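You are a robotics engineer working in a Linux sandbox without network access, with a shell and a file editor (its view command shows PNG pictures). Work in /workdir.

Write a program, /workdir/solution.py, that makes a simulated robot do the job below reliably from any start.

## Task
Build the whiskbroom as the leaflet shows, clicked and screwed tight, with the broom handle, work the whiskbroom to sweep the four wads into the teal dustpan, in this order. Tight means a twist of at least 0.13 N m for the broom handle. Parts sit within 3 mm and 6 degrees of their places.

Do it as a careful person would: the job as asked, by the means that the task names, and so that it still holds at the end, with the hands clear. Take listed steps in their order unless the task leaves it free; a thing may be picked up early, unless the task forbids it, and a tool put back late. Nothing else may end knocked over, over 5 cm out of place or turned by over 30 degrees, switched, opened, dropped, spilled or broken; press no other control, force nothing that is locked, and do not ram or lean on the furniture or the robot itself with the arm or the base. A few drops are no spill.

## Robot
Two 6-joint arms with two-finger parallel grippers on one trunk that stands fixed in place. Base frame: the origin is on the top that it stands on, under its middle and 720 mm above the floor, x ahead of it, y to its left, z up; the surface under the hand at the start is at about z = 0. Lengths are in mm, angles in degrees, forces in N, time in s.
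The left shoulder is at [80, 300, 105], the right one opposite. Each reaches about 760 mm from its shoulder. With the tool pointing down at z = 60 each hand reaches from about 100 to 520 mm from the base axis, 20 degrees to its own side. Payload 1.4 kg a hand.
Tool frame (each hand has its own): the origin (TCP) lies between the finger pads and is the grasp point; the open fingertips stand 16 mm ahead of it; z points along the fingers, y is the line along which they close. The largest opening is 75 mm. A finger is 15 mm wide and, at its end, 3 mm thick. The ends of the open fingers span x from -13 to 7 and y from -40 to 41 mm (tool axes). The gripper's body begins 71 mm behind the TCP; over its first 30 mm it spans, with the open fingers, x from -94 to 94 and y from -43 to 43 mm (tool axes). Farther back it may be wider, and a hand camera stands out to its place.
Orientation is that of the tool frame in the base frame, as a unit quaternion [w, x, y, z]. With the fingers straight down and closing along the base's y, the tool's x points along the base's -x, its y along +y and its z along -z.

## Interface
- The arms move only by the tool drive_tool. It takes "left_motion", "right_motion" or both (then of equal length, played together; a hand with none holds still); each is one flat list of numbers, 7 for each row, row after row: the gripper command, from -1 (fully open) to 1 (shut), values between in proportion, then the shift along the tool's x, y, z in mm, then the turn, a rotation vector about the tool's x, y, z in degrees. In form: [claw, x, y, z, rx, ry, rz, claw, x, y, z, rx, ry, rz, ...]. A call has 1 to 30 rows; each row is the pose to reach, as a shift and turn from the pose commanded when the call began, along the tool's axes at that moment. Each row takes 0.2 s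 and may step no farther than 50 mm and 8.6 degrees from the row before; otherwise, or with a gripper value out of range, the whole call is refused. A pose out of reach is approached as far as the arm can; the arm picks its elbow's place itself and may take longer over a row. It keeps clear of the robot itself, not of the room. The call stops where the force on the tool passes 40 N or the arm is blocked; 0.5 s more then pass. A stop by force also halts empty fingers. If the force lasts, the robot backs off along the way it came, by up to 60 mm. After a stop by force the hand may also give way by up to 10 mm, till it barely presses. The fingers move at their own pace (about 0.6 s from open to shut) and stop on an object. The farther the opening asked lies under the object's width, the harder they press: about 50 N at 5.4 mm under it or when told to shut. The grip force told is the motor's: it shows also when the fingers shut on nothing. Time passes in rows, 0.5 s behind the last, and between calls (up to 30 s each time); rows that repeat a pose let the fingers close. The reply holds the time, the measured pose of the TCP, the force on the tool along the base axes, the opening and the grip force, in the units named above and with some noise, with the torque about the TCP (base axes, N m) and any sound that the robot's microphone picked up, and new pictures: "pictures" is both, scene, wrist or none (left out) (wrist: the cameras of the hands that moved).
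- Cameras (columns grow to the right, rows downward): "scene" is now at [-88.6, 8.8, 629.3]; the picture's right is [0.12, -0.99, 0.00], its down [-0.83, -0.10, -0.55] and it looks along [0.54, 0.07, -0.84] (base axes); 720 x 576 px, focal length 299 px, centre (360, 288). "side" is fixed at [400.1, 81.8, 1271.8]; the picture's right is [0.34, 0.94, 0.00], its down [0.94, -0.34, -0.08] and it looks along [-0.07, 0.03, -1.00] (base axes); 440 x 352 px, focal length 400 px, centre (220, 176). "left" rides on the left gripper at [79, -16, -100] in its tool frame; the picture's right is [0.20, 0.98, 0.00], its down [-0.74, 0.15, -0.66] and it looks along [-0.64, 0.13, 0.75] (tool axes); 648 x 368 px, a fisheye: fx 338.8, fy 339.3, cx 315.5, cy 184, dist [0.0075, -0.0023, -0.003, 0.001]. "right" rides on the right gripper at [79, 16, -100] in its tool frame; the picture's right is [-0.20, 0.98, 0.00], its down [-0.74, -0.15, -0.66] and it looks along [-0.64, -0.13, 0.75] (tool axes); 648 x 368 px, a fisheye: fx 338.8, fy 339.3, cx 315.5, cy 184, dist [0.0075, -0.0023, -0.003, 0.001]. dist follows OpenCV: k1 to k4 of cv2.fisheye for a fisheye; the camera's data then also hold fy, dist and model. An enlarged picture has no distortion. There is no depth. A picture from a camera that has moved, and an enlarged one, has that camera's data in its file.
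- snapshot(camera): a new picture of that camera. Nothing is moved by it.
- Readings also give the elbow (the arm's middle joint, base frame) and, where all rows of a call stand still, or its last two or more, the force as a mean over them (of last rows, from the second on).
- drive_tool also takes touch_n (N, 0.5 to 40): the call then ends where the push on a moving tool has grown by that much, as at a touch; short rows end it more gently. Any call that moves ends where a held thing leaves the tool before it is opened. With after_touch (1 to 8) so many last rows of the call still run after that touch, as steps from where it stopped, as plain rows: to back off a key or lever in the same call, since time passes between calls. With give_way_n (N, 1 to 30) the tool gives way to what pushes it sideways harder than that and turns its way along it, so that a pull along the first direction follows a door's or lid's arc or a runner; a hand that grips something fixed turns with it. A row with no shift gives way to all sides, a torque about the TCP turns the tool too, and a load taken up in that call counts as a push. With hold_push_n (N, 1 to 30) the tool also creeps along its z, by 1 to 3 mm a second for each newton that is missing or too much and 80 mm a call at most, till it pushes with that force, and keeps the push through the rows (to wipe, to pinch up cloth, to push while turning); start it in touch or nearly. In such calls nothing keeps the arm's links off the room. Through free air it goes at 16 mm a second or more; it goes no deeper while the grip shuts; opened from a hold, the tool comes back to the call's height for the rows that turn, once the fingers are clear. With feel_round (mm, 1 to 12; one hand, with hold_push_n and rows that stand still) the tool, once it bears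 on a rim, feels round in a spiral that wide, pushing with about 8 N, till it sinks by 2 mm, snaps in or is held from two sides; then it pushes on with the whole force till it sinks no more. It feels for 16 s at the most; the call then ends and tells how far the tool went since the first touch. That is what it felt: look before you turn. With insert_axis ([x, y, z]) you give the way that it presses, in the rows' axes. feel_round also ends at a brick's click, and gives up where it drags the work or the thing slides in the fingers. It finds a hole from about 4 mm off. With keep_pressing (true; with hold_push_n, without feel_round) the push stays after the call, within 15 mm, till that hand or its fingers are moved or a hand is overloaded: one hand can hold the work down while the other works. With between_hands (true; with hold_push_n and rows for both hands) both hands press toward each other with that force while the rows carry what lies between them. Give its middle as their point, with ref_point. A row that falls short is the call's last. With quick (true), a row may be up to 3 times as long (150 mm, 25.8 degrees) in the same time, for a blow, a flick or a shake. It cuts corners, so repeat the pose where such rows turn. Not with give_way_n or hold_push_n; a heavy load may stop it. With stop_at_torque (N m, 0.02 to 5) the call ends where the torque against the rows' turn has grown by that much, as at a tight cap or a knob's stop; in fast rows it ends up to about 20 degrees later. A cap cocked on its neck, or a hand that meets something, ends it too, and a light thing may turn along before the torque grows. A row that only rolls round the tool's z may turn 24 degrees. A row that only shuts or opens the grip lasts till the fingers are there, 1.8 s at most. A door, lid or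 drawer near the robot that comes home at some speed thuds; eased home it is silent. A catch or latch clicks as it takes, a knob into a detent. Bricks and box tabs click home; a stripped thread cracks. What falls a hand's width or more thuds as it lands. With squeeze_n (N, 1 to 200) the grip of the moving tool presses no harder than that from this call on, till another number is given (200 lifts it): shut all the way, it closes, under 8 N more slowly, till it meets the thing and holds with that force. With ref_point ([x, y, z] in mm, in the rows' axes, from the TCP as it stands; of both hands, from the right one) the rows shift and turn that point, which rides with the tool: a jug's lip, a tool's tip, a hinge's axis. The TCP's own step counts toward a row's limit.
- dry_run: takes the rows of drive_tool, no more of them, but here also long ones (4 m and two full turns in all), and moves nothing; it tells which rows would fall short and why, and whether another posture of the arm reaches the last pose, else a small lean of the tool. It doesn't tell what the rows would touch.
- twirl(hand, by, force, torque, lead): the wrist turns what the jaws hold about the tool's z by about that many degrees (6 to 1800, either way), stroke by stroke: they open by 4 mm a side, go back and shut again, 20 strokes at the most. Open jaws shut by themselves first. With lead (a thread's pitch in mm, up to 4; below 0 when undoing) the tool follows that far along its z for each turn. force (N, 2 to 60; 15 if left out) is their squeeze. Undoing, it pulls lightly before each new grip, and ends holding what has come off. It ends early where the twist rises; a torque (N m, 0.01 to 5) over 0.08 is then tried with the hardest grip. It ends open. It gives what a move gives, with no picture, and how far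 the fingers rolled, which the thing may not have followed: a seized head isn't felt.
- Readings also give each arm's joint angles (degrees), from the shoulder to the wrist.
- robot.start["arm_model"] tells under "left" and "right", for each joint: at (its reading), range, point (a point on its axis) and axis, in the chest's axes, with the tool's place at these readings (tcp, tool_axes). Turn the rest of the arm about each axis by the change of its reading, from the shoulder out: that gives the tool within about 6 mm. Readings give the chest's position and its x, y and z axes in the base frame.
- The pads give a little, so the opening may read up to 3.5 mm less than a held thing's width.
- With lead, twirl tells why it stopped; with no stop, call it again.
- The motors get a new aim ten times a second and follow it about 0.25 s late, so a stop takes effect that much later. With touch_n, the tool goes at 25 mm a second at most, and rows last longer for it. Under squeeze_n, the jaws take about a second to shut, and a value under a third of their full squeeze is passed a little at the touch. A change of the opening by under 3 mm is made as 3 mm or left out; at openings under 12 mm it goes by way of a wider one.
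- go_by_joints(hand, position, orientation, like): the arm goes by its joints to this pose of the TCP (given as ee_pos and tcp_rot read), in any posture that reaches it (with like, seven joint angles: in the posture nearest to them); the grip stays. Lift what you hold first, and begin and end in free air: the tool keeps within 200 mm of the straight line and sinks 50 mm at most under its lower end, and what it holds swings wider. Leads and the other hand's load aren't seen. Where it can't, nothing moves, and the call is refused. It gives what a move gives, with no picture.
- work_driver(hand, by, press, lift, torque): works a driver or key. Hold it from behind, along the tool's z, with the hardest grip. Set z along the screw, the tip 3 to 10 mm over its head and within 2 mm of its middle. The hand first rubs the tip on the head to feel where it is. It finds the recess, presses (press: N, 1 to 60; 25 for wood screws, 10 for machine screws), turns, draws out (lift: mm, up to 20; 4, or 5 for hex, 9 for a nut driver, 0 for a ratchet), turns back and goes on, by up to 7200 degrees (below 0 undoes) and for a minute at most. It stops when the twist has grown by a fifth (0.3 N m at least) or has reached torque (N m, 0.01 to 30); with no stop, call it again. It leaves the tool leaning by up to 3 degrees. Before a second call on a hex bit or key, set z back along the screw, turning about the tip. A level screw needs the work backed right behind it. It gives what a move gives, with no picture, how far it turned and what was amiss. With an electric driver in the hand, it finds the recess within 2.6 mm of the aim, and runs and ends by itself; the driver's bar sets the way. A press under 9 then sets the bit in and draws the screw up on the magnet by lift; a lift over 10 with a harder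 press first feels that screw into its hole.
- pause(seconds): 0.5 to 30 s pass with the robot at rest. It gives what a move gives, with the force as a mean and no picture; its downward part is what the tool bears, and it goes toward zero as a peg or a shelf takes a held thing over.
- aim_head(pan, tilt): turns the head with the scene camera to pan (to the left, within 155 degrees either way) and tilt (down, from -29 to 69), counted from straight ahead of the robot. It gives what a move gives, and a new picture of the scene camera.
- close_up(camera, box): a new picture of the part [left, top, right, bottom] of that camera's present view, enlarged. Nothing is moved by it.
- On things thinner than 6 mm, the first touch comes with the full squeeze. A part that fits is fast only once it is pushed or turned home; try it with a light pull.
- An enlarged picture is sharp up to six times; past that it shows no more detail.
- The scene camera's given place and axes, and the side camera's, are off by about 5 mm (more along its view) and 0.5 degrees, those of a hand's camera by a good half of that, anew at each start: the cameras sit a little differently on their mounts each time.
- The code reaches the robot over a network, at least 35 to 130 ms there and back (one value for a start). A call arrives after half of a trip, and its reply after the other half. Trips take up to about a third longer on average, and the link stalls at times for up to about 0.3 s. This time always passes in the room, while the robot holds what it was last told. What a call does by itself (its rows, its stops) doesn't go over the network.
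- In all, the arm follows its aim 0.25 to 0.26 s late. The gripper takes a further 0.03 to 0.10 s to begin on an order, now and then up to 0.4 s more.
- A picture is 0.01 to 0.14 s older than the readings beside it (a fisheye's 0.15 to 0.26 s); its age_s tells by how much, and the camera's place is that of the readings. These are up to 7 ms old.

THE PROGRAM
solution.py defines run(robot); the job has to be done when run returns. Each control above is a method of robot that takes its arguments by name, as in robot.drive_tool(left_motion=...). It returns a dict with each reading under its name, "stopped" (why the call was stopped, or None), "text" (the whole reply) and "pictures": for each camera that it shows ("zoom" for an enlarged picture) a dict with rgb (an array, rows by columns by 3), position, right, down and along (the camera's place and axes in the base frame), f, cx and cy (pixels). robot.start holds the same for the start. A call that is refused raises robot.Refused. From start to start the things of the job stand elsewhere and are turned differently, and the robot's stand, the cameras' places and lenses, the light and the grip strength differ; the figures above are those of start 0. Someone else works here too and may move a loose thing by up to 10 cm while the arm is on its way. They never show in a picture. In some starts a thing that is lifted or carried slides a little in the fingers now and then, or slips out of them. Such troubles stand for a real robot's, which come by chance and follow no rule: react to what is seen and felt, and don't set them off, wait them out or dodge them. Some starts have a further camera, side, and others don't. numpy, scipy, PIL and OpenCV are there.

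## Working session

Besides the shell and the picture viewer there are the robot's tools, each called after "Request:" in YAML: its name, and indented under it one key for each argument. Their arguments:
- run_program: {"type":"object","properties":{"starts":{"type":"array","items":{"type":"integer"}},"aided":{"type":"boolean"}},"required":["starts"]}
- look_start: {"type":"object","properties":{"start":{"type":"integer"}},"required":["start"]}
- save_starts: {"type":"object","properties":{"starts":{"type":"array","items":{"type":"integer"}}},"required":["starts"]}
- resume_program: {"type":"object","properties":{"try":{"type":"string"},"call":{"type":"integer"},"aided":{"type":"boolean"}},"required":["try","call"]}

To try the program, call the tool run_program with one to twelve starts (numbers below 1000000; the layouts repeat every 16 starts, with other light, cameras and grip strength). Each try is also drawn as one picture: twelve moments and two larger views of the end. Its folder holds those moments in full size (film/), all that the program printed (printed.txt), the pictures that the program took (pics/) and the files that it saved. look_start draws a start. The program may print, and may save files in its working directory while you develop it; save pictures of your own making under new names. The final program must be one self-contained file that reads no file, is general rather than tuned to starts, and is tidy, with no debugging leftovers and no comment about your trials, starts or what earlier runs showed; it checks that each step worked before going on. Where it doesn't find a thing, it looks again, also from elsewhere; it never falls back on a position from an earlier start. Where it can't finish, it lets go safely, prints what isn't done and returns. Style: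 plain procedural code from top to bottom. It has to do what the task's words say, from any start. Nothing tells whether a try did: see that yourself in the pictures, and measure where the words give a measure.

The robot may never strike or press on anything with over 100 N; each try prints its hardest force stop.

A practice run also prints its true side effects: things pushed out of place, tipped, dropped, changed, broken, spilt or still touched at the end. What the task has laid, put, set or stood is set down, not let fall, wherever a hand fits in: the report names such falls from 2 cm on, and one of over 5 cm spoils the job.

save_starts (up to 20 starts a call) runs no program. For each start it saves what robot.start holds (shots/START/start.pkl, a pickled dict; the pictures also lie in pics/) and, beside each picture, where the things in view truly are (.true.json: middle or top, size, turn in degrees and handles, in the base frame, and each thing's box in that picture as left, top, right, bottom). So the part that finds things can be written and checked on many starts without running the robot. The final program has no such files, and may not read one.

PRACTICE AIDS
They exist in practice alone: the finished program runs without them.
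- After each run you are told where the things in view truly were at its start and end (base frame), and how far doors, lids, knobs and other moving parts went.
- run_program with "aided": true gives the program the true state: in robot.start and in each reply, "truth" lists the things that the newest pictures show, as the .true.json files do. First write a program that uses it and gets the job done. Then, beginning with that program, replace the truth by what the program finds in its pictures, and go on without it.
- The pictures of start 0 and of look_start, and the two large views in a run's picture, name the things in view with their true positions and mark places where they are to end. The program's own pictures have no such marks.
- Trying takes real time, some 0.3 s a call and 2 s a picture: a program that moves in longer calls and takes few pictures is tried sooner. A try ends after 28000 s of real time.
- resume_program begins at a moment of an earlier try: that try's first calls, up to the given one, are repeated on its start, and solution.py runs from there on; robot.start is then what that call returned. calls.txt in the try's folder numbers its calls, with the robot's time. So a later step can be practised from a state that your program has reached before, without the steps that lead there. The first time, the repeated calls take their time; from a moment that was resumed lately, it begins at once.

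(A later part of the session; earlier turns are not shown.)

Request:
run_program:
  starts: [128,131,137,139,141,130]
  aided: true

```text
start 128: the program ran to its end; ended at 357 s after 204 calls; force stops 0; side effects: none; picture: runs/036_start128/film.png
truly, at the start (base frame, mm): bristle bar middle [395.0, 41.0, 95.0], turned -92.0 degrees; broom collar middle [467.0, -158.0, 6.0], turned -95.0 degrees; grip sleeve middle [232.0, -142.0, 33.0], turned 127.0 degrees; bristle tuft middle [362.0, 317.0, 58.0], turned -92.0 degrees; bristle tuft middle [361.0, 257.0, 58.0], turned -92.0 degrees; bristle tuft middle [359.0, 197.0, 58.0], turned -92.0 degrees; bristle tuft middle [252.0, 320.0, 58.0], turned -92.0 degrees; bristle tuft middle [251.0, 260.0, 58.0], turned -92.0 degrees; bristle tuft middle [249.0, 200.0, 58.0], turned -92.0 degrees; broom shoulder middle [374.0, -171.0, 47.0], turned -92.0 degrees; broom handle middle [294.0, -146.0, 67.0], turned -92.0 degrees; hanging cap middle [268.0, -225.0, 22.0], turned 65.0 degrees; teal dustpan middle [491.0, 615.0, 32.0], turned -93.0 degrees; orange tissue wad middle [304.0, 438.0, 13.0], turned 167.0 degrees; small yellow t-shirt middle [606.0, 229.0, 32.0], its own corners (two of the hem, then the upper outer ends) [[527.0, 225.0, 1.0], [599.0, 233.0, 1.0], [655.0, 131.0, 1.0], [551.0, 306.0, 1.0]], the middle of its top edge [690.0, 206.0, 5.0], 21% lying open; whiskbroom leaflet middle [601.0, -145.0, 133.0], turned -88.0 degrees
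truly, at the end (base frame, mm): bristle bar middle [394.0, 42.0, 95.0], turned -92.0 degrees; broom collar middle [467.0, -158.0, 6.0], turned -95.0 degrees; grip sleeve middle [232.0, -142.0, 33.0], turned 127.0 degrees; bristle tuft middle [362.0, 317.0, 58.0], turned -92.0 degrees; bristle tuft middle [361.0, 257.0, 58.0], turned -92.0 degrees; bristle tuft middle [359.0, 197.0, 58.0], turned -92.0 degrees; bristle tuft middle [393.0, -22.0, 66.0], turned -92.0 degrees; bristle tuft middle [393.0, 3.0, 65.0], turned -91.0 degrees; bristle tuft middle [394.0, 29.0, 65.0], turned -92.0 degrees; broom shoulder middle [374.0, -171.0, 47.0], turned -92.0 degrees; broom handle middle [294.0, -146.0, 67.0], turned -92.0 degrees; hanging cap middle [268.0, -225.0, 22.0], turned 65.0 degrees; teal dustpan middle [491.0, 615.0, 32.0], turned -93.0 degrees; whiskbroom leaflet middle [601.0, -145.0, 133.0], turned -88.0 degrees

start 131: the program ran to its end; ended at 1440 s after 820 calls; force stops 0; side effects: none; picture: runs/036_start131/film.png
truly, at the start (base frame, mm): bristle bar middle [432.0, 39.0, 95.0], turned -91.0 degrees; broom collar middle [286.0, -171.0, 15.0], turned -57.0 degrees; grip sleeve middle [365.0, -240.0, 33.0], turned 150.0 degrees; bristle tuft middle [397.0, 314.0, 58.0], turned -91.0 degrees; bristle tuft middle [396.0, 254.0, 58.0], turned -91.0 degrees; bristle tuft middle [395.0, 194.0, 58.0], turned -91.0 degrees; bristle tuft middle [288.0, 317.0, 58.0], turned -91.0 degrees; bristle tuft middle [286.0, 257.0, 58.0], turned -91.0 degrees; bristle tuft middle [285.0, 197.0, 58.0], turned -91.0 degrees; broom shoulder middle [435.0, -205.0, 23.0], turned 94.0 degrees; broom handle middle [333.0, -149.0, 67.0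], turned -91.0 degrees; hanging cap middle [276.0, -287.0, 9.0], turned -160.0 degrees; teal dustpan middle [557.0, 549.0, 32.0], turned 97.0 degrees; orange tissue wad middle [364.0, 452.0, 13.0], turned 167.0 degrees; red tissue wad middle [288.0, 438.0, 13.0], turned 27.0 degrees; green tissue wad middle [295.0, 512.0, 13.0], turned 8.0 degrees
truly, at the end (base frame, mm): bristle bar middle [251.0, -24.0, 25.0], turned -32.0 degrees; broom collar middle [286.0, 32.0, 24.0], turned -33.0 degrees; grip sleeve middle [333.0, 109.0, 22.0], turned 142.0 degrees; bristle tuft middle [181.0, -16.0, 26.0], turned -32.0 degrees; bristle tuft middle [202.0, -30.0, 25.0], turned -32.0 degrees; bristle tuft middle [224.0, -43.0, 25.0], turned -32.0 degrees; bristle tuft middle [289.0, -83.0, 25.0], turned -32.0 degrees; bristle tuft middle [267.0, -70.0, 25.0], turned -32.0 degrees; bristle tuft middle [246.0, -56.0, 25.0], turned -32.0 degrees; broom shoulder middle [274.0, 14.0, 24.0], turned 148.0 degrees; broom handle middle [319.0, 86.0, 23.0], turned 148.0 degrees; hanging cap middle [352.0, 141.0, 21.0], turned -32.0 degrees; teal dustpan middle [571.0, 485.0, 32.0], turned -178.0 degrees; green tissue wad middle [526.0, 517.0, 17.0], turned -3.0 degrees; purple tissue wad middle [525.0, 548.0, 18.0], turned -13.0 degrees; orange tissue wad middle [530.0, 471.0, 17.0], turned -148.0 degrees

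start 137: the program ran to its end; ended at 1289 s after 723 calls; force stops 0; side effects: none; picture: runs/036_start137/film.png
truly, at the start (base frame, mm): bristle bar middle [415.0, 40.0, 95.0], turned -90.0 degrees; broom collar middle [343.0, -339.0, 6.0], turned 71.0 degrees; grip sleeve middle [294.0, -259.0, 33.0], turned -36.0 degrees; bristle tuft middle [375.0, 315.0, 58.0], turned -90.0 degrees; bristle tuft middle [375.0, 255.0, 58.0], turned -90.0 degrees; bristle tuft middle [375.0, 195.0, 58.0], turned -90.0 degrees; bristle tuft middle [265.0, 315.0, 58.0], turned -90.0 degrees; bristle tuft middle [265.0, 255.0, 58.0], turned -90.0 degrees; bristle tuft middle [265.0, 195.0, 58.0], turned -90.0 degrees; broom shoulder middle [400.0, -173.0, 47.0], turned -90.0 degrees; broom handle middle [320.0, -150.0, 67.0], turned -90.0 degrees; hanging cap middle [474.0, -138.0, 12.0], turned -96.0 degrees; teal dustpan middle [518.0, 479.0, 32.0], turned 178.0 degrees; orange tissue wad middle [316.0, 443.0, 13.0], turned 171.0 degrees; small yellow t-shirt middle [606.0, 229.0, 32.0], its own corners (two of the hem, then the upper outer ends) [[527.0, 225.0, 1.0], [599.0, 233.0, 1.0], [655.0, 131.0, 1.0], [551.0, 306.0, 1.0]], the middle of its top edge [690.0, 206.0, 5.0], 21% lying open; red tissue wad middle [233.0, 428.0, 13.0], turned 6.0 degrees
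truly, at the end (base frame, mm): bristle bar middle [416.0, 41.0, 95.0], turned -90.0 degrees; broom collar middle [416.0, 41.0, 161.0], turned 110.0 degrees; grip sleeve middle [415.0, 41.0, 251.0], turned 107.0 degrees; bristle tuft middle [416.0, 105.0, 65.0], turned -90.0 degrees; bristle tuft middle [416.0, 79.0, 65.0], turned -90.0 degrees; bristle tuft middle [416.0, 54.0, 65.0], turned -90.0 degrees; bristle tuft middle [416.0, -23.0, 65.0], turned -90.0 degrees; bristle tuft middle [416.0, 3.0, 65.0], turned -90.0 degrees; bristle tuft middle [416.0, 28.0, 65.0], turned -90.0 degrees; broom shoulder middle [416.0, 41.0, 139.0], turned -90.0 degrees; broom handle middle [416.0, 41.0, 225.0], turned 120.0 degrees; hanging cap middle [474.0, -138.0, 12.0], turned -96.0 degrees; teal dustpan middle [518.0, 479.0, 32.0], turned 178.0 degrees; purple tissue wad middle [348.0, 535.0, 14.0], turned -4.0 degrees; orange tissue wad middle [316.0, 443.0, 13.0], turned 171.0 degrees; green tissue wad middle [254.0, 503.0, 13.0], turned 18.0 degrees

start 139: the program ran to its end; ended at 1506 s after 847 calls; force stops 0; side effects: none; picture: runs/036_start139/film.png
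truly, at the start (base frame, mm): bristle bar middle [448.0, -8.0, 95.0], turned -93.0 degrees; broom collar middle [275.0, -251.0, 15.0], turned 21.0 degrees; grip sleeve middle [422.0, -350.0, 24.0], turned -143.0 degrees; bristle tuft middle [421.0, 269.0, 58.0], turned -93.0 degrees; bristle tuft middle [419.0, 209.0, 58.0], turned -93.0 degrees; bristle tuft middle [416.0, 149.0, 58.0], turned -93.0 degrees; bristle tuft middle [312.0, 274.0, 58.0], turned -93.0 degrees; bristle tuft middle [309.0, 214.0, 58.0], turned -93.0 degrees; bristle tuft middle [306.0, 155.0, 58.0], turned -93.0 degrees; broom shoulder middle [437.0, -206.0, 23.0], turned -121.0 degrees; broom handle middle [344.0, -193.0, 67.0], turned -93.0 degrees; hanging cap middle [332.0, -313.0, 18.0], turned 48.0 degrees; teal dustpan middle [577.0, 426.0, 32.0], turned -177.0 degrees; orange tissue wad middle [377.0, 406.0, 13.0], turned 156.0 degrees; red tissue wad middle [290.0, 414.0, 13.0], turned 9.0 degrees; purple tissue wad middle [374.0, 475.0, 14.0], turned -18.0 degrees
truly, at the end (base frame, mm): bristle bar middle [265.0, -65.0, 24.0], turned -33.0 degrees; broom collar middle [301.0, -10.0, 24.0], turned 148.0 degrees; grip sleeve middle [349.0, 66.0, 22.0], turned -32.0 degrees; bristle tuft middle [195.0, -56.0, 25.0], turned -33.0 degrees; bristle tuft middle [216.0, -70.0, 25.0], turned -33.0 degrees; bristle tuft middle [238.0, -84.0, 25.0], turned -33.0 degrees; bristle tuft middle [302.0, -125.0, 25.0], turned -33.0 degrees; bristle tuft middle [281.0, -111.0, 25.0], turned -33.0 degrees; bristle tuft middle [259.0, -97.0, 25.0], turned -33.0 degrees; broom shoulder middle [289.0, -28.0, 24.0], turned 147.0 degrees; broom handle middle [335.0, 44.0, 22.0], turned 147.0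 degrees; hanging cap middle [370.0, 98.0, 21.0], turned -33.0 degrees; teal dustpan middle [577.0, 426.0, 32.0], turned -177.0 degrees; whiskbroom leaflet middle [642.0, -260.0, 133.0], turned -86.0 degrees; purple tissue wad middle [528.0, 494.0, 18.0], turned 92.0 degrees; green tissue wad middle [534.0, 463.0, 16.0], turned 68.0 degrees

start 141: the program ran to its end; ended at 998 s after 532 calls; force stops 0; side effects: none; picture: runs/036_start141/film.png
truly, at the start (base frame, mm): bristle bar middle [465.0, -10.0, 95.0], turned -90.0 degrees; broom collar middle [346.0, -377.0, 6.0], turned 123.0 degrees; grip sleeve middle [429.0, -397.0, 24.0], turned -169.0 degrees; bristle tuft middle [425.0, 264.0, 58.0], turned -92.0 degrees; bristle tuft middle [425.0, 205.0, 58.0], turned -90.0 degrees; bristle tuft middle [425.0, 145.0, 58.0], turned -90.0 degrees; bristle tuft middle [315.0, 265.0, 58.0], turned -90.0 degrees; bristle tuft middle [315.0, 205.0, 58.0], turned -90.0 degrees; bristle tuft middle [315.0, 145.0, 58.0], turned -90.0 degrees; broom shoulder middle [441.0, -255.0, 23.0], turned -84.0 degrees; broom handle middle [370.0, -200.0, 67.0], turned -90.0 degrees; hanging cap middle [284.0, -343.0, 13.0], turned 120.0 degrees; teal dustpan middle [527.0, 507.0, 32.0], turned -85.0 degrees; orange tissue wad middle [376.0, 391.0, 13.0], turned 151.0 degrees; red tissue wad middle [296.0, 389.0, 13.0], turned 11.0 degrees; purple tissue wad middle [363.0, 477.0, 14.0], turned -3.0 degrees
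truly, at the end (base frame, mm): bristle bar middle [438.0, 39.0, 25.0], turned 179.0 degrees; broom collar middle [446.0, -17.0, 88.0], turned 11.0 degrees; grip sleeve middle [429.0, -397.0, 24.0], turned -169.0 degrees; bristle tuft middle [501.0, 8.0, 21.0], turned 179.0 degrees; bristle tuft middle [476.0, 8.0, 21.0], turned 179.0 degrees; bristle tuft middle [450.0, 8.0, 21.0], turned 179.0 degrees; bristle tuft middle [374.0, 13.0, 21.0], turned 179.0 degrees; bristle tuft middle [399.0, 12.0, 21.0], turned 179.0 degrees; bristle tuft middle [425.0, 9.0, 21.0], turned 179.0 degrees; broom shoulder middle [446.0, -11.0, 67.0], turned -68.0 degrees; broom handle middle [446.0, -34.0, 153.0], turned -124.0 degrees; hanging cap middle [284.0, -343.0, 13.0], turned 120.0 degrees; teal dustpan middle [527.0, 507.0, 32.0], turned -85.0 degrees; grey project board middle [375.0, -10.0, 49.0], turned -90.0 degrees; purple tissue wad middle [363.0, 477.0, 14.0], turned -3.0 degrees; green tissue wad middle [295.0, 474.0, 13.0], turned -6.0 degrees

start 130: the program ran to its end; ended at 387 s after 207 calls; force stops 0; side effects: none; picture: runs/036_start130/film.png
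truly, at the start (base frame, mm): bristle bar middle [365.0, 40.0, 95.0], turned -90.0 degrees; broom collar middle [418.0, -165.0, 6.0], turned -141.0 degrees; grip sleeve middle [197.0, -178.0, 33.0], turned -138.0 degrees; bristle tuft middle [325.0, 315.0, 58.0], turned -90.0 degrees; bristle tuft middle [325.0, 255.0, 58.0], turned -90.0 degrees; bristle tuft middle [325.0, 195.0, 58.0], turned -90.0 degrees; bristle tuft middle [215.0, 315.0, 58.0], turned -90.0 degrees; bristle tuft middle [215.0, 255.0, 58.0], turned -90.0 degrees; bristle tuft middle [215.0, 195.0, 58.0], turned -90.0 degrees; broom shoulder middle [350.0, -173.0, 47.0], turned -90.0 degrees; broom handle middle [270.0, -150.0, 67.0], turned -90.0 degrees; hanging cap middle [335.0, -289.0, 13.0], turned -55.0 degrees; teal dustpan middle [466.0, 480.0, 32.0], turned 176.0 degrees; small yellow t-shirt middle [556.0, 229.0, 32.0], its own corners (two of the hem, then the upper outer ends) [[477.0, 225.0, 1.0], [549.0, 233.0, 1.0], [605.0, 131.0, 1.0], [501.0, 306.0, 1.0]], the middle of its top edge [640.0, 206.0, 5.0], 21% lying open; whiskbroom leaflet middle [553.0, -160.0, 133.0], turned -90.0 degrees; orange tissue wad middle [273.0, 424.0, 13.0], turned 143.0 degrees
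truly, at the end (base frame, mm): bristle bar middle [365.0, 40.0, 95.0], turned -90.0 degrees; broom collar middle [418.0, -165.0, 6.0], turned -141.0 degrees; grip sleeve middle [197.0, -178.0, 33.0], turned -138.0 degrees; bristle tuft middle [325.0, 315.0, 58.0], turned -90.0 degrees; bristle tuft middle [325.0, 255.0, 58.0], turned -90.0 degrees; bristle tuft middle [325.0, 195.0, 58.0], turned -90.0 degrees; bristle tuft middle [365.0, -24.0, 66.0], turned -90.0 degrees; bristle tuft middle [365.0, 2.0, 65.0], turned -90.0 degrees; bristle tuft middle [365.0, 27.0, 65.0], turned -90.0 degrees; broom shoulder middle [350.0, -173.0, 47.0], turned -90.0 degrees; broom handle middle [270.0, -150.0, 67.0], turned -90.0 degrees; hanging cap middle [335.0, -289.0, 13.0], turned -55.0 degrees; teal dustpan middle [466.0, 480.0, 32.0], turned 176.0 degrees; purple tissue wad middle [266.0, 515.0, 14.0], turned 6.0 degrees; orange tissue wad middle [273.0, 424.0, 13.0], turned 143.0 degrees; whiskbroom leaflet middle [553.0, -160.0, 133.0], turned -90.0 degrees
```

```bash
cd /workdir; cat lg; for s in 128 130; do echo == $s; ./lg 036_start$s 28 200; done
```

```text
#!/bin/sh
# lg RUN [N]: the tail of a run's log, shortened
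sed -e 's/np.float64//g; s/np.True_/True/g; s/np.False_/False/g; s/array//g; s/ cpu=[0-9]*//; s/  */ /g; s/\[ /[/g' /workdir/runs/$1*/log.txt | grep -v "^\[[0-9]* t=[0-9]*\] KEY" | tail -${2:-30} | cut -c1-${3:-170}
== 128
[157 t=287] check_hold [-0.1 -0.6 0.2 0.2 -0.1 0.7] at [0.8 -64.7 125.1] share 0.75 [0.71, 0.72]
[162 t=298] settle 4 [0.3 -0.3 -0.5] [0.1 0. 0.1]
[164 t=298] check_hold [-0. 0.4 -0. 0.1 0. 0.3] at [-0.1 -63.5 117. ] share 0.73 [0.7, 0.75]
[167 t=302] check_hold [-0.3 -0.6 0.2 -0.2 0.1 -0.2] at [-0.1 -63.9 91. ] share 0.73 [0.65, 0.71]
[172 t=314] PRINT the right arm did not get through: right hand out of reach, approached as far as the arm can
[173 t=315] get_clear left None
[174 t=316] get_clear right None
[176 t=318] PRINT the right arm did not get through: right hand out of reach, approached as far as the arm can
[177 t=319] get_clear left None
[178 t=320] get_clear right None
[180 t=322] PRINT the right arm did not get through: right hand out of reach, approached as far as the arm can
[181 t=323] get_clear left None
[182 t=324] get_clear right None
[184 t=326] PRINT the right arm did not get through: right hand out of reach, approached as far as the arm can
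[185 t=327] get_clear left None
[186 t=328] get_clear right None
[188 t=330] PRINT the right arm did not get through: right hand out of reach, approached as far as the arm can
[189 t=332] get_clear left None
[190 t=333] get_clear right None
[192 t=335] PRINT the right arm did not get through: right hand out of reach, approached as far as the arm can
[193 t=336] get_clear left None
[194 t=337] get_clear right None
[196 t=339] PRINT the right arm did not get through: right hand out of reach, approached as far as the arm can
[196 t=339] GAVE UP giving up after seven attempts
[197 t=340] get_clear left None
[199 t=349] PRINT the left arm did not get through: left hand out of reach, approached as far as the arm can
[201 t=351] PRINT the left arm does not reach that far
[202 t=352] get_clear right None
== 130
[159 t=302] settle 1 [1. -0.1 -0.2] [-0.1 0.2 -0.2]
[160 t=302] take right tuft 3 [0.0, 17.0]
[171 t=335] check_hold [-0.8 -1.3 0.2 0. 0.4 0.7] at [-3.9 -65.2 124.6] share 0.69 [0.72, 0.74]
[175 t=344] settle 3 [0.1 -0.3 0.1] [-0.1 0. -0.1]
[177 t=344] check_hold [-0.1 -0.1 0.3 -0.1 0.1 -0. ] at [-1. -64. 117.4] share 0.73 [0.6, 0.71]
[180 t=347] check_hold [0.1 0.6 -0.2 -0.3 0. 0.3] at [0. -64.6 93.3] share 0.76 [0.77, 0.69]
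[184 t=354] PRINT the right hand found no way to press the tuft 3
[186 t=357] get_clear left None
[187 t=358] get_clear right None
[188 t=359] PRINT the right hand found no way to press the tuft 3
[189 t=360] get_clear left None
[190 t=361] get_clear right None
[191 t=362] PRINT the right hand found no way to press the tuft 3
[192 t=363] get_clear left None
[193 t=364] get_clear right None
[194 t=364] PRINT the right hand found no way to press the tuft 3
[195 t=366] get_clear left None
[196 t=367] get_clear right None
[197 t=367] PRINT the right hand found no way to press the tuft 3
[198 t=369] get_clear left None
[199 t=370] get_clear right None
[200 t=370] PRINT the right hand found no way to press the tuft 3
[201 t=372] get_clear left None
[202 t=373] get_clear right None
[203 t=373] PRINT the right hand found no way to press the tuft 3
[203 t=373] GAVE UP giving up after seven attempts
[204 t=374] get_clear left None
[206 t=383] get_clear right None
```

```bash
cd /workdir && ./lg 036_start141 400 190 | sed -n '1,400p' | grep -v settle | tail -130
```

```text
[55 t=108] plan_move left tuft 1 ('h0 l48 lo', (24.4), ([0., -13., 35.]), True)
[55 t=108] plan_move left tuft 1 ('h0 l48 lo', (24.4), ([0., -13., 35.]), True)
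[63 t=120] take left tuft 1 [23.6, 75.0]
[72 t=133] check_hold [2.6 -0.5 -1. -0.3 -0.2 1.3] at [2.4 -13.9 125.4] share 0.81 [0.55, 0.84]
[79 t=145] check_hold [-1.2 -0.2 0.3 -0.2 0.2 0.6] at [-0.4 -14. 115.4] share 0.85 [0.64, 0.86]
[83 t=150] check_hold [0.9 0.1 1.2 0.1 -0. 0.2] at [0. -12.2 117.8] share 0.82 [0.72, 0.81]
[86 t=154] check_hold [0.6 0.2 -1.6 -0. 0.1 -0. ] at [0.2 -12.8 93.6] share 0.82 [0.72, 0.85]
[94 t=169] HEARD snap
[94 t=169] push left True
[96 t=172] CHECKPOINT tuft 1
[96 t=172] plan_move left tuft 2 ('h0 l54 lo', (24.4), ([0., -38., 35.]), True)
[96 t=172] plan_move left tuft 2 ('h0 l54 lo', (24.4), ([0., -38., 35.]), True)
[104 t=183] take left tuft 2 [23.6, 75.0]
[109 t=192] check_hold [0.4 -1. 1.4 -0.6 -0. 0.9] at [1.9 -39.1 127.8] share 0.83 [0.8, 0.8]
[116 t=204] check_hold [1.1 0. -1.4 0.1 -0.2 0.4] at [-0.2 -38.9 113. ] share 0.80 [0.7, 0.82]
[119 t=207] check_hold [-0.1 -0.2 -0.1 -0.2 -0.2 0. ] at [0.3 -39.1 93.1] share 0.80 [0.71, 0.85]
[129 t=226] HEARD snap
[129 t=226] push left True
[131 t=229] CHECKPOINT tuft 2
[131 t=229] plan_move left tuft 3 ('h0 l57 lo', (24.4), ([0., -64., 35.]), True)
[131 t=229] plan_move left tuft 3 ('h0 l57 lo', (24.4), ([0., -64., 35.]), True)
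[139 t=241] take left tuft 3 [23.6, 75.0]
[144 t=250] check_hold [0.3 0.5 -0.4 0.2 -0.1 0.8] at [2.8 -63.9 128.3] share 0.84 [0.56, 0.77]
[149 t=257] check_hold [-0.8 -0.2 0.9 0.1 -0.2 0.4] at [-0.8 -63.8 116.4] share 0.82 [0.68, 0.7]
[152 t=261] check_hold [-0. 0. -0.7 0.1 -0.3 0. ] at [0.3 -63.8 93.3] share 0.83 [0.67, 0.81]
[161 t=278] HEARD snap
[161 t=278] push left True
[163 t=281] CHECKPOINT tuft 3
[163 t=281] plan_move left tuft 4 ('h0 l45 lo', (24.4), ([0., 13., 35.]), True)
[163 t=281] plan_move left tuft 4 ('h0 l45 lo', (24.4), ([0., 13., 35.]), True)
[171 t=292] take left tuft 4 [23.6, 75.0]
[176 t=301] check_hold [2.2 -0.4 -0.9 -0.3 -0.2 0.9] at [3.5 11.2 128. ] share 0.78 [0.53, 0.71]
[183 t=313] check_hold [-0.5 -0.1 0.2 -0.1 -0.3 0.9] at [-0. 11.4 120.5] share 0.85 [0.72, 0.67]
[188 t=320] check_hold [1.1 -0.1 -0.3 -0. -0.2 0.4] at [0.5 12.4 116.5] share 0.80 [0.67, 0.74]
[191 t=325] check_hold [0.1 0.1 -0.3 -0. 0.3 0.1] at [0.1 12.5 94.3] share 0.78 [0.76, 0.68]
[199 t=341] HEARD snap
[199 t=341] push left True
[201 t=344] CHECKPOINT tuft 4
[201 t=344] plan_move left tuft 5 ('h0 l42 lo', (24.4), ([-0., 38., 35.]), True)
[201 t=344] plan_move left tuft 5 ('h0 l42 lo', (24.4), ([-0., 38., 35.]), True)
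[209 t=355] take left tuft 5 [23.6, 75.0]
[214 t=363] check_hold [1.2 -0.6 -0.4 -0.4 -0.6 -0.3] at [4. 35.4 127.3] share 0.78 [0.62, 0.7]
[220 t=373] check_hold [0.4 -0.3 0.4 -0.2 -1.1 0.2] at [-0.3 37.7 116.5] share 0.75 [0.7, 0.75]
[223 t=376] check_hold [-0.3 0. -0.6 0. 1.1 1. ] at [-0.4 38.8 94.8] share 0.81 [0.64, 0.59]
[231 t=392] HEARD snap
[231 t=392] push left True
[233 t=395] CHECKPOINT tuft 5
[233 t=395] plan_move left tuft 6 ('h0 l39 lo', (24.4), ([0., 64., 35.]), True)
[233 t=395] plan_move left tuft 6 ('h0 l39 lo', (24.4), ([0., 64., 35.]), True)
[241 t=406] take left tuft 6 [23.6, 75.0]
[246 t=413] check_hold [0.8 -0.2 0.8 -0.2 -1.5 0.3] at [2.4 62.9 126.7] share 0.76 [0.71, 0.68]
[251 t=420] check_hold [0.3 -0. -0. 0.1 -0.3 -0. ] at [0. 63.5 115.3] share 0.75 [0.64, 0.66]
[254 t=423] check_hold [-0.9 0.1 -0.7 0.1 1.5 0.8] at [0.2 63.9 94.2] share 0.73 [0.7, 0.65]
[263 t=440] HEARD snap
[263 t=440] push left True
[265 t=443] CHECKPOINT tuft 6
[266 t=447] plan_move right shoulder ('h7 l43 lo', np.int64(10), ([-125., 50., 9.]), False)
[275 t=458] best_pose shoulder (([13. , -241.2, 27.7]), 'tilt', 94, 'yaw', 10, (0.77))
[275 t=458] plan_move right shoulder ('h7 l43 lo', np.int64(10), ([-125., 50., 9.]), False)
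[282 t=470] take right shoulder [0.0, 8.4]
[288 t=488] check_hold [0.8 -0.1 -5. 0.5 0.8 0.2] at [-126.5 50.1 20.5] share 0.64 [-1.0]
[292 t=494] set_down right 
[300 t=507] best_pose shoulder (([-126.1, 51.5, 9.9]), 'tilt', 0, 'yaw', 160, (0.72))
[300 t=507] plan_move right shoulder ('h70 l36 lo', np.int64(30), ([0., -0., 101.]), True)
[308 t=521] take right shoulder [0.0, 28.5]
[317 t=538] check_hold [-0.8 0.4 -1.9 -0.9 -0.4 0.3] at [-0.6 -1.8 122.5] share 0.63 [0.79, 0.75]
[324 t=548] check_hold [0.6 -1.8 -1.1 0.9 0.2 0. ] at [0.1 -2. 115.4] share 0.63 [0.0, 0.88]
[329 t=557] check_hold [-0.3 -0.5 -0.1 0. 0.5 0.1] at [0.1 -0.5 115.1] share 0.66 [1.0, 0.86]
[332 t=564] push right False
[333 t=567] HEARD snap
[333 t=567] push right True
[335 t=570] TRUTH shoulder (([0., 0., 139.]), 'yaw', 179.0, 'tilt', 0, 'bar', [465.0, -10.0, 95.0], 0)
[336 t=571] CHECKPOINT shoulder
[337 t=575] plan_move right collar ('h-18 l33 lo', np.int64(29), ([0., 0., 155.]), True)
[346 t=594] best_pose collar (([-120.5, -368.2, 1.7]), 'tilt', 0, 'yaw', -143, (0.74))
[346 t=594] plan_move right collar ('h-13 l33 lo', np.int64(29), ([0., 0., 155.]), True)
[354 t=609] take right collar [0.0, 27.6]
[363 t=623] check_hold [1.8 1.2 0.2 -0.6 0.7 0. ] at [4.5 1.5 188.2] share 0.80 [0.74, 0.76]
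[370 t=635] check_hold [0.4 -0. 0. -0.1 -0.3 -0. ] at [0.3 0.2 179.1] share 0.76 [0.83, 0.71]
[373 t=644] push right False
[376 t=647] height_seen left collar ((155.3), (0.03))
[376 t=647] TRUTH collar (([0., -1., 161.]), 'yaw', 257.0, 'tilt', 0, 'bar', [465.0, -10.0, 95.0], 0)
[377 t=648] CHECKPOINT collar
[378 t=652] plan_move right handle ('h20 l48 lo', np.int64(21), ([-0., 0., 168.]), True)
[378 t=652] plan_move right handle ('h20 l48 lo', np.int64(21), ([-0., 0., 168.]), True)
[387 t=672] take right handle [0.0, 19.5]
[397 t=688] check_hold [-0.4 -1.9 0.4 -0.4 0. 0. ] at [2.5 -3.5 189.5] share 0.64 [0.63, 0.65]
[404 t=699] check_hold [0.2 0.7 -0.2 0.6 -0.1 -0.1] at [0.2 0.9 178.7] share 0.67 [0.6, 0.64]
[410 t=708] check_hold [-0. 0.1 -0. 0. 0. -0.1] at [-0.4 0.3 180. ] share 0.63 [0.62, 0.72]
[415 t=720] height_seen right handle ((172.5), (-0.04))
[420 t=733] height_seen right handle (None, (-0.02))
[425 t=745] height_seen right handle (None, (-0.05))
[428 t=757] HEARD pop, pop
[429 t=758] HEARD pop
[430 t=758] height_seen right handle (None, (-0.05))
[433 t=769] HEARD thud
[435 t=770] height_seen right handle (None, (-0.02))
[440 t=783] height_seen right handle (None, (0.01))
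[445 t=796] height_seen right handle (None, (0.07))
[450 t=808] height_seen right handle (None, (0.04))
[455 t=821] height_seen right handle (None, (0.04))
[460 t=834] height_seen right handle (None, (0.0))
[465 t=847] height_seen right handle (None, (0.08))
[470 t=860] height_seen right handle (None, (-0.01))
[475 t=872] height_seen right handle (None, (0.06))
[480 t=885] height_seen right handle (None, (0.04))
[485 t=898] height_seen right handle (None, (0.07))
[490 t=911] height_seen right handle (None, (0.04))
[495 t=923] height_seen right handle (None, (0.05))
[500 t=936] height_seen right handle (None, (0.06))
[505 t=949] height_seen right handle (None, (0.0))
[510 t=962] height_seen right handle (None, (0.04))
[515 t=974] height_seen right handle (None, (0.06))
[517 t=981] PRINT the handle did not get tight
[518 t=982] get_clear left None
[519 t=983] PRINT the right arm does not reach that far
[520 t=984] get_clear left None
[521 t=986] PRINT the right arm does not reach that far
[522 t=987] get_clear left None
[523 t=988] PRINT the right arm does not reach that far
[524 t=989] get_clear left None
[525 t=990] PRINT the right arm does not reach that far
[526 t=991] get_clear left None
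[527 t=992] PRINT the right arm does not reach that far
[528 t=994] get_clear left None
[529 t=995] PRINT the right arm does not reach that far
[529 t=995] GAVE UP giving up after seven attempts
[530 t=996] get_clear left None
[531 t=997] PRINT the right arm does not reach that far
[532 t=998] PRINT the right arm does not reach that far
```

```bash
cd /workdir && ./lg 036_start137 600 190 | grep -v settle | grep -n -i "CHECKPOINT\|PRINT\|plan_move\|best_pose\|GAVE\|HEARD\|TRUTH" | tail -90
```

```text
1:[53 t=93] best_pose collar (([-72.3, -379.2, 0. ]), 'tilt', 0, 'yaw', 15, (0.71))
2:[53 t=93] best_pose collar (([60.1, -181.6, 14.5]), 'tilt', 89, 'yaw', 139, (0.36))
3:[53 t=93] best_pose collar (([-72.4, -379.1, 0. ]), 'tilt', 0, 'yaw', 84, (0.73))
4:[53 t=93] best_pose cap (([-70.7, -378.2, 1. ]), 'tilt', 4, 'yaw', -93, (0.51))
5:[53 t=93] best_pose cap (([48. , -174.5, 10.7]), 'tilt', 59, 'yaw', 87, (0.43))
6:[53 t=93] best_pose cap (([-73.3, -378.7, 2. ]), 'tilt', 0, 'yaw', -26, (0.5))
7:[53 t=93] best_pose shoulder (([-14.9, -212.9, 9.3]), 'tilt', 0, 'yaw', 0, (0.7))
8:[53 t=93] best_pose sleeve (([-120.8, -298.9, 9.3]), 'tilt', 0, 'yaw', 171, (0.72))
9:[67 t=126] best_pose cap (([58.1, -173. , 21.9]), 'tilt', 143, 'yaw', -162, (0.49))
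10:[67 t=126] best_pose cap (([45.3, -175.9, 12.3]), 'tilt', 80, 'yaw', 94, (0.57))
12:[68 t=130] CHECKPOINT ready
13:[69 t=135] plan_move left tuft 1 ('h0 l42 lo', (24.4), ([0., -13., 35.]), True)
14:[69 t=135] plan_move left tuft 1 ('h0 l42 lo', (24.4), ([0., -13., 35.]), True)
22:[119 t=209] HEARD snap
24:[121 t=212] CHECKPOINT tuft 1
25:[121 t=212] plan_move left tuft 2 ('h0 l42 lo', (24.4), ([0., -38., 35.]), True)
26:[121 t=212] plan_move left tuft 2 ('h0 l42 lo', (24.4), ([0., -38., 35.]), True)
31:[154 t=264] HEARD snap
33:[156 t=266] CHECKPOINT tuft 2
34:[158 t=276] plan_move right tuft 3 ('h90 l57 lo', (18.0), ([0., -64., 35.]), True)
35:[158 t=276] plan_move right tuft 3 ('h90 l57 lo', (18.0), ([0., -64., 35.]), True)
40:[198 t=343] HEARD snap
42:[200 t=346] CHECKPOINT tuft 3
43:[201 t=350] plan_move left tuft 4 ('h0 l39 lo', (24.4), ([0., 13., 35.]), True)
44:[201 t=350] plan_move left tuft 4 ('h0 l39 lo', (24.4), ([0., 13., 35.]), True)
49:[235 t=404] HEARD snap
51:[237 t=407] CHECKPOINT tuft 4
52:[237 t=407] plan_move left tuft 5 ('h0 l39 lo', (24.4), ([0., 38., 35.]), True)
53:[237 t=407] plan_move left tuft 5 ('h0 l39 lo', (24.4), ([0., 38., 35.]), True)
58:[268 t=452] HEARD snap
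60:[270 t=455] CHECKPOINT tuft 5
61:[270 t=455] plan_move left tuft 6 ('h0 l36 lo', (24.4), ([0., 64., 35.]), True)
62:[270 t=455] plan_move left tuft 6 ('h0 l36 lo', (24.4), ([0., 64., 35.]), True)
67:[298 t=497] HEARD snap
69:[300 t=500] CHECKPOINT tuft 6
70:[301 t=503] plan_move right shoulder ('h90 l39 lo', np.int64(30), ([0., 0., 101.]), True)
74:[306 t=514] PRINT the right arm did not get through: stopped in row 16 (right hand): the arm was blocked (forearm on something outside); the commanded pose is now the measured one
77:[308 t=516] plan_move right shoulder ('h90 l39 lo', np.int64(30), ([0., 0., 101.]), True)
78:[317 t=530] best_pose shoulder (([-14.9, -212.9, 9.7]), 'tilt', 0, 'yaw', 0, (0.71))
79:[317 t=530] plan_move right shoulder ('h90 l39 lo', np.int64(30), ([0., 0., 101.]), True)
83:[346 t=584] HEARD snap
85:[348 t=586] TRUTH shoulder (([0., -1., 139.]), 'yaw', -1.0, 'tilt', 0, 'bar', [415.0, 39.0, 95.0], 0)
86:[349 t=588] CHECKPOINT shoulder
87:[350 t=591] plan_move right collar ('h-6 l36 lo', np.int64(29), ([0., -0., 155.]), True)
88:[359 t=608] best_pose collar (([-72.2, -378.3, 0.2]), 'tilt', 0, 'yaw', 89, (0.73))
89:[359 t=608] plan_move right collar ('h-1 l36 lo', np.int64(29), ([-0., 0., 155.]), True)
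97:[402 t=678] TRUTH collar (([0., 0., 161.]), 'yaw', 201.0, 'tilt', 0, 'bar', [415.0, 39.0, 95.0], 0)
98:[403 t=679] CHECKPOINT collar
99:[404 t=683] plan_move right handle ('h30 l51 lo', np.int64(21), ([0., 0., 168.]), True)
100:[404 t=683] plan_move right handle ('h30 l51 lo', np.int64(21), ([0., 0., 168.]), True)
120:[515 t=918] TRUTH handle (([0., -1., 225.]), 'yaw', 210.0, 'tilt', 0, 'bar', [415.0, 39.0, 95.0], 0)
121:[516 t=919] CHECKPOINT handle
122:[516 t=919] plan_move right sleeve ('h61 l54 lo', (25.5), ([0., 0., 227.]), True)
123:[525 t=936] best_pose sleeve (([-120.6, -299.1, 9.3]), 'tilt', 0, 'yaw', 68, (0.75))
124:[525 t=936] plan_move right sleeve ('h68 l54 lo', (25.5), ([-0., -0., 227.]), True)
127:[542 t=969] PRINT the right arm does not reach that far
130:[545 t=973] PRINT the right arm does not reach that far
136:[556 t=995] plan_move right sleeve ('h68 l54 lo', (25.5), ([-0., -0., 227.]), True)
137:[565 t=1012] best_pose sleeve (([-133.7, -355. , 18.2]), 'tilt', 96, 'yaw', -172, (0.67))
138:[565 t=1012] plan_move right sleeve ('h100 l3 hi', (25.5), ([0., 0., 274.]), True)
148:[626 t=1116] PRINT the sleeve did not go on
160:[674 t=1200] PRINT the sleeve does not sit home
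163:[677 t=1206] plan_move left sleeve ('h-40 l60 lo', (25.5), ([-0., -0., 274.]), True)
164:[686 t=1216] best_pose sleeve (([0.3, 0.4, 227.5]), 'tilt', 179, 'yaw', 20, (0.42))
165:[686 t=1216] PRINT the sleeve is not where it was seen
168:[702 t=1235] best_pose sleeve (([-16.3, -19. , 23.4]), 'tilt', 89, 'yaw', 59, (0.55))
169:[702 t=1235] best_pose sleeve (([-16.4, 27.2, 21.9]), 'tilt', 86, 'yaw', -72, (0.53))
170:[702 t=1235] best_pose sleeve (([-16.4, 27.4, 21.8]), 'tilt', 84, 'yaw', -88, (0.59))
171:[702 t=1235] best_pose sleeve (([-16.8, 28.8, 21.9]), 'tilt', 90, 'yaw', 26, (0.57))
173:[703 t=1244] PRINT neither hand found a way to take the sleeve
176:[719 t=1273] best_pose sleeve (([-7.8, -32.2, 21.9]), 'tilt', 90, 'yaw', -172, (0.42))
177:[719 t=1273] best_pose sleeve (([-16.9, 89. , 23.7]), 'tilt', 92, 'yaw', 118, (0.58))
178:[719 t=1273] best_pose sleeve (([-9.7, -32.9, 21.9]), 'tilt', 89, 'yaw', -118, (0.42))
179:[719 t=1273] best_pose sleeve (([72.3, -4.5, 69.7]), 'tilt', 128, 'yaw', 100, (0.21))
181:[721 t=1286] PRINT neither hand found a way to take the sleeve
182:[721 t=1286] GAVE UP giving up after seven attempts
```

```bash
cd /workdir && for s in 131 139; do echo == $s; ./lg 036_start$s 900 190 | grep -v settle | grep -i "PRINT\|plan_move.*\(shoulder\|collar\|handle\|sleeve\|cap\|broom\|dustpan\)\|GAVE\|TRUTH\|STOP\|height_seen\|survey\|thud\|pop" | uniq | tail -70; done
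```

```text
== 131
[281 t=468] plan_move right shoulder ('h5 l6 lo', np.int64(10), ([0., 0., 101.]), True)
[291 t=479] plan_move right shoulder ('h-1 l8 lo', np.int64(10), ([0., -0., 101.]), True)
[295 t=486] PRINT the shoulder is not where it was seen
[297 t=488] plan_move right shoulder ('h-1 l8 lo', np.int64(10), ([0., -0., 101.]), True)
[305 t=496] plan_move right shoulder ('h5 l6 lo', np.int64(10), ([0., -0., 101.]), True)
[343 t=564] plan_move right shoulder ('h90 l45 lo', np.int64(30), ([-0., -0., 103.]), True)
[354 t=586] TRUTH shoulder (([0., 0., 139.]), 'yaw', 179.0, 'tilt', 0, 'bar', [432.0, 39.0, 95.0], 0)
[355 t=587] plan_move right collar ('h30 l36 lo', np.int64(29), ([0., -0., 155.]), True)
[364 t=603] plan_move right collar ('h22 l36 lo', np.int64(29), ([0., -0., 155.]), True)
[400 t=666] height_seen left collar ((155.2), (0.05))
[400 t=666] TRUTH collar (([0., 0., 161.]), 'yaw', 53.0, 'tilt', 0, 'bar', [432.0, 39.0, 95.0], 0)
[402 t=670] plan_move right handle ('h30 l54 lo', np.int64(21), ([-0., 0., 168.]), True)
[437 t=735] height_seen right handle ((171.8), (-0.03))
[442 t=747] height_seen right handle ((172.4), (0.01))
[447 t=760] height_seen right handle ((171.8), (0.0))
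[452 t=772] height_seen right handle ((170.7), (0.0))
[457 t=785] height_seen right handle ((170.5), (-0.01))
[462 t=797] height_seen right handle ((169.6), (0.06))
[467 t=810] height_seen right handle ((169.5), (0.03))
[472 t=822] height_seen right handle ((168.8), (0.0))
[477 t=834] height_seen right handle ((168.6), (0.01))
[482 t=846] height_seen right handle ((168.1), (0.0))
[487 t=859] height_seen right handle ((167.4), (0.02))
[492 t=871] height_seen right handle ((167.3), (0.05))
[497 t=883] height_seen right handle ((167.2), (0.03))
[499 t=888] TRUTH handle (([-1., -1., 225.]), 'yaw', 196.0, 'tilt', 0, 'bar', [431.0, 38.0, 95.0], 0)
[500 t=889] plan_move right sleeve ('h29 l54 lo', (25.5), ([-0., 0., 227.]), True)
[508 t=904] plan_move right sleeve ('h15 l57 lo', (25.5), ([0., 0., 227.]), True)
[552 t=986] height_seen left sleeve ((226.9), (0.07))
[552 t=986] TRUTH sleeve (([0., 0., 251.]), 'yaw', 268.0, 'tilt', 0, 'bar', [432.0, 39.0, 95.0], 0)
[554 t=992] plan_move right cap ('h106 l36 hi', np.int64(25), ([0., 0., 275.]), True)
[562 t=1008] plan_move right cap ('h97 l35 hi', np.int64(25), ([0., -0., 275.]), True)
[599 t=1076] TRUTH cap (([0., 0., 288.]), 'yaw', -2.0, 'tilt', 0, 'bar', [432.0, 39.0, 95.0], 0)
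[612 t=1093] survey_wads left (True, [([2., 3.]), ([-1., 1.]), ([0., 1.]), ([3., 2.]), ([-0., 0.])], (([-75.+206.j, -78.+280.j, 11.+165.j, -6.+268.j]), ([8.14, 9.12, 5.91, 7.53]), ([116., 51
[612 t=1093] plan_move left dustpan ('h-31 l38 lo', np.int64(24), ([136., 443., 0.]), True)
[621 t=1107] plan_move left dustpan ('h-31 l38 lo', np.int64(24), ([136., 443., 0.]), True)
[631 t=1125] PRINT the fingers missed the dustpan: they shut to 29.2 mm
[645 t=1140] survey_wads left (True, [([1., 1.]), ([-2., -1.]), ([-1., 0.]), ([3., 1.]), ([2., 1.])], (([-73.+202.j, -76.+276.j, 12.+162.j, -5.+266.j]), ([8.05, 9.04, 5.86, 7.48]), ([114., 5
[645 t=1140] plan_move left dustpan ('h-42 l31 lo', np.int64(24), ([137., 444., 0.]), True)
[653 t=1148] plan_move left dustpan ('h-31 l38 lo', np.int64(24), ([137., 444., 0.]), True)
[662 t=1166] PRINT the fingers missed the dustpan: they shut to 29.2 mm
[676 t=1183] survey_wads left (True, [([1., 1.]), ([-5., -2.]), ([-1., 0.]), ([2., 1.]), ([2., 0.])], (([-74.+203.j, -76.+274.j, 11.+163.j, -5.+265.j]), ([8.07, 9.01, 5.88, 7.49]), ([115., 5
[676 t=1183] plan_move left dustpan ('h-31 l38 lo', np.int64(24), ([137., 445., -0.]), True)
[684 t=1191] plan_move left dustpan ('h-31 l38 lo', np.int64(24), ([137., 445., -0.]), True)
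[694 t=1209] PRINT the fingers missed the dustpan: they shut to 29.2 mm
[706 t=1224] survey_wads left (True, [([1., 1.]), ([-5., -2.]), ([-1., 0.]), ([3., 1.]), ([1., -1.])], (([-74.+203.j, -76.+274.j, 11.+162.j, -4.+265.j]), ([8.07, 9.01, 5.87, 7.47]), ([114., 
[706 t=1224] plan_move left dustpan ('h-31 l38 lo', np.int64(24), ([137., 445., 0.]), True)
[715 t=1232] plan_move left dustpan ('h-31 l38 lo', np.int64(24), ([137., 445., -0.]), True)
[725 t=1252] PRINT the fingers missed the dustpan: they shut to 29.2 mm
[737 t=1266] survey_wads left (True, [([1., 1.]), ([-5., -2.]), ([-1., 0.]), ([2., 1.]), ([2., -0.])], (([-74.+202.j, -76.+273.j, 11.+162.j, -5.+265.j]), ([8.06, 9.01, 5.87, 7.47]), ([114., 
[737 t=1266] plan_move left dustpan ('h-31 l38 lo', np.int64(24), ([137., 445., 0.]), True)
[746 t=1275] plan_move left dustpan ('h-42 l31 lo', np.int64(24), ([137., 445., -0.]), True)
[773 t=1327] survey_wads left (True, [([3., 1.]), ([-1., 0.]), ([1., 1.]), ([4., 2.]), ([0., 0.])], (([210.+28.j, 283.+40.j, 178.-60.j, 279.-33.j]), ([1. , 1.22, 1.31, 1.14]), ([131., 448.])
[773 t=1327] plan_move left broom ('h10 l63 lo', np.int64(21), ([10., 480., 70.]), True)
[797 t=1390] survey_wads right (True, [([-1., -2.]), ([0., -2.]), ([-4., -9.]), ([1., -1.]), ([0., 0.])], (([40.+10.j, 49.+45.j, 39.-73.j, 44.-36.j]), ([0., 0., 0., 0.]), ([131., 448.]), -17
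[817 t=1432] survey_wads left (True, [([1., 1.]), ([1., 0.]), ([2., 0.]), ([3., 1.]), ([5., -2.])], (([38.+16.j, 45.+49.j, 41.-62.j, 42.-31.j]), ([0., 0., 0., 0.]), ([126., 450.]), -177))
== 139
[267 t=427] plan_move right shoulder ('h-28 l17 lo', np.int64(10), ([-92., -59., 24.]), False)
[275 t=437] plan_move right shoulder ('h-29 l16 lo', np.int64(10), ([-92., -59., 24.]), False)
[301 t=478] plan_move right shoulder ('h-29 l23 hi', np.int64(10), ([-0., 0., 101.]), True)
[358 t=577] plan_move right shoulder ('h90 l45 lo', np.int64(30), ([-0., 0., 102.]), True)
[370 t=599] TRUTH shoulder (([0., 0., 139.]), 'yaw', 180.0, 'tilt', 0, 'bar', [448.0, -8.0, 95.0], 0)
[371 t=600] plan_move right collar ('h-5 l33 lo', np.int64(29), ([0., -0., 155.]), True)
[380 t=617] plan_move right collar ('h-1 l33 lo', np.int64(29), ([-0., 0., 155.]), True)
[428 t=696] height_seen left collar ((154.9), (-0.02))
[428 t=696] TRUTH collar (([1. , 0.1, 161. ]), 'yaw', 155.0, 'tilt', 0, 'bar', [448.0, -8.0, 95.0], 0)
[430 t=701] plan_move right handle ('h20 l48 lo', np.int64(21), ([-0., 0., 168.]), True)
[460 t=753] height_seen right handle ((172.4), (-0.02))
[465 t=765] height_seen right handle ((171.9), (0.02))
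[470 t=777] height_seen right handle ((170.4), (0.01))
[475 t=789] height_seen right handle ((171.1), (0.0))
[480 t=801] height_seen right handle ((170.9), (-0.01))
[485 t=813] height_seen right handle ((170.3), (0.08))
[490 t=825] height_seen right handle ((169.7), (-0.01))
[495 t=836] height_seen right handle ((169.4), (0.02))
[500 t=848] height_seen right handle ((168.9), (0.03))
[505 t=860] height_seen right handle ((168.6), (0.01))
[510 t=872] height_seen right handle ((168.4), (0.05))
[515 t=883] height_seen right handle ((168.1), (0.01))
[520 t=896] height_seen right handle ((167.3), (0.02))
[522 t=900] TRUTH handle (([-0.1, 1. , 225. ]), 'yaw', 209.0, 'tilt', 0, 'bar', [448.0, -7.0, 95.0], 0)
[523 t=901] plan_move right sleeve ('h10 l51 lo', (25.5), ([0., 0., 227.]), True)
[531 t=915] plan_move right sleeve ('h8 l51 lo', (25.5), ([0., -0., 227.]), True)
[578 t=993] height_seen left sleeve ((227.9), (-0.02))
[578 t=993] TRUTH sleeve (([1. , 0.1, 251. ]), 'yaw', -29.0, 'tilt', 0, 'bar', [448.0, -8.0, 95.0], 0)
[580 t=998] plan_move right cap ('h93 l27 hi', np.int64(25), ([-0., -0., 275.]), True)
[588 t=1009] plan_move right cap ('h102 l29 hi', np.int64(25), ([-0., -0., 275.]), True)
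[645 t=1106] PRINT the cap did not go on
[663 t=1132] PRINT the right arm does not reach that far
[675 t=1164] plan_move right cap ('h-166 l6 hi', np.int64(25), ([-0., -0., 275.]), True)
[683 t=1175] plan_move right cap ('h-47 l4 lo', np.int64(25), ([-118., -52., 22.]), False)
[708 t=1225] plan_move right cap ('h89 l13 lo', np.int64(25), ([-118., -52., 22.]), False)
[736 t=1279] plan_move right cap ('h106 l48 lo', np.int64(25), ([0., -0., 275.]), True)
[766 t=1334] TRUTH cap (([0.9, 1.1, 288. ]), 'yaw', 1.0, 'tilt', 0, 'bar', [449.0, -7.0, 95.0], 0)
[789 t=1370] survey_wads left (True, [([-1., 2.]), ([-5., 2.]), ([-1., 1.]), ([-2., -1.]), ([-2., 1.])], (([202.+12.j, 284. +1.j, 201.-58.j, 285.-58.j]), ([1. , 1.17, 1.28, 1.47]), ([108., 4
[789 t=1370] plan_move left broom ('h5 l63 lo', np.int64(21), ([10., 480., 70.]), True)
[815 t=1435] survey_wads right (True, [([0., -1.]), ([-1., -0.]), ([-2., 2.]), ([-1., 1.]), ([-2., 2.])], (([46.+41.j, 48. +5.j, 144.-88.j, 47.-42.j]), ([0. , 0. , 2.29, 0. ]), ([108., 438.]
[825 t=1460] survey_wads right (True, [([-0., -1.]), ([-2., -0.]), ([-102., 1.]), ([-1., 1.]), ([-2., 2.])], (([43.+41.j, 46. +5.j, 45.-79.j, 42.-39.j]), ([0., 0., 0., 0.]), ([108., 439.]), 
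[844 t=1498] survey_wads left (True, [([1., 1.]), ([-0., 3.]), ([-2., 1.]), ([0., 3.]), ([-0., 1.])], (([43.+45.j, 47. +9.j, 45.-69.j, 42.-37.j]), ([0., 0., 0., 0.]), ([106., 439.]), -175))
```

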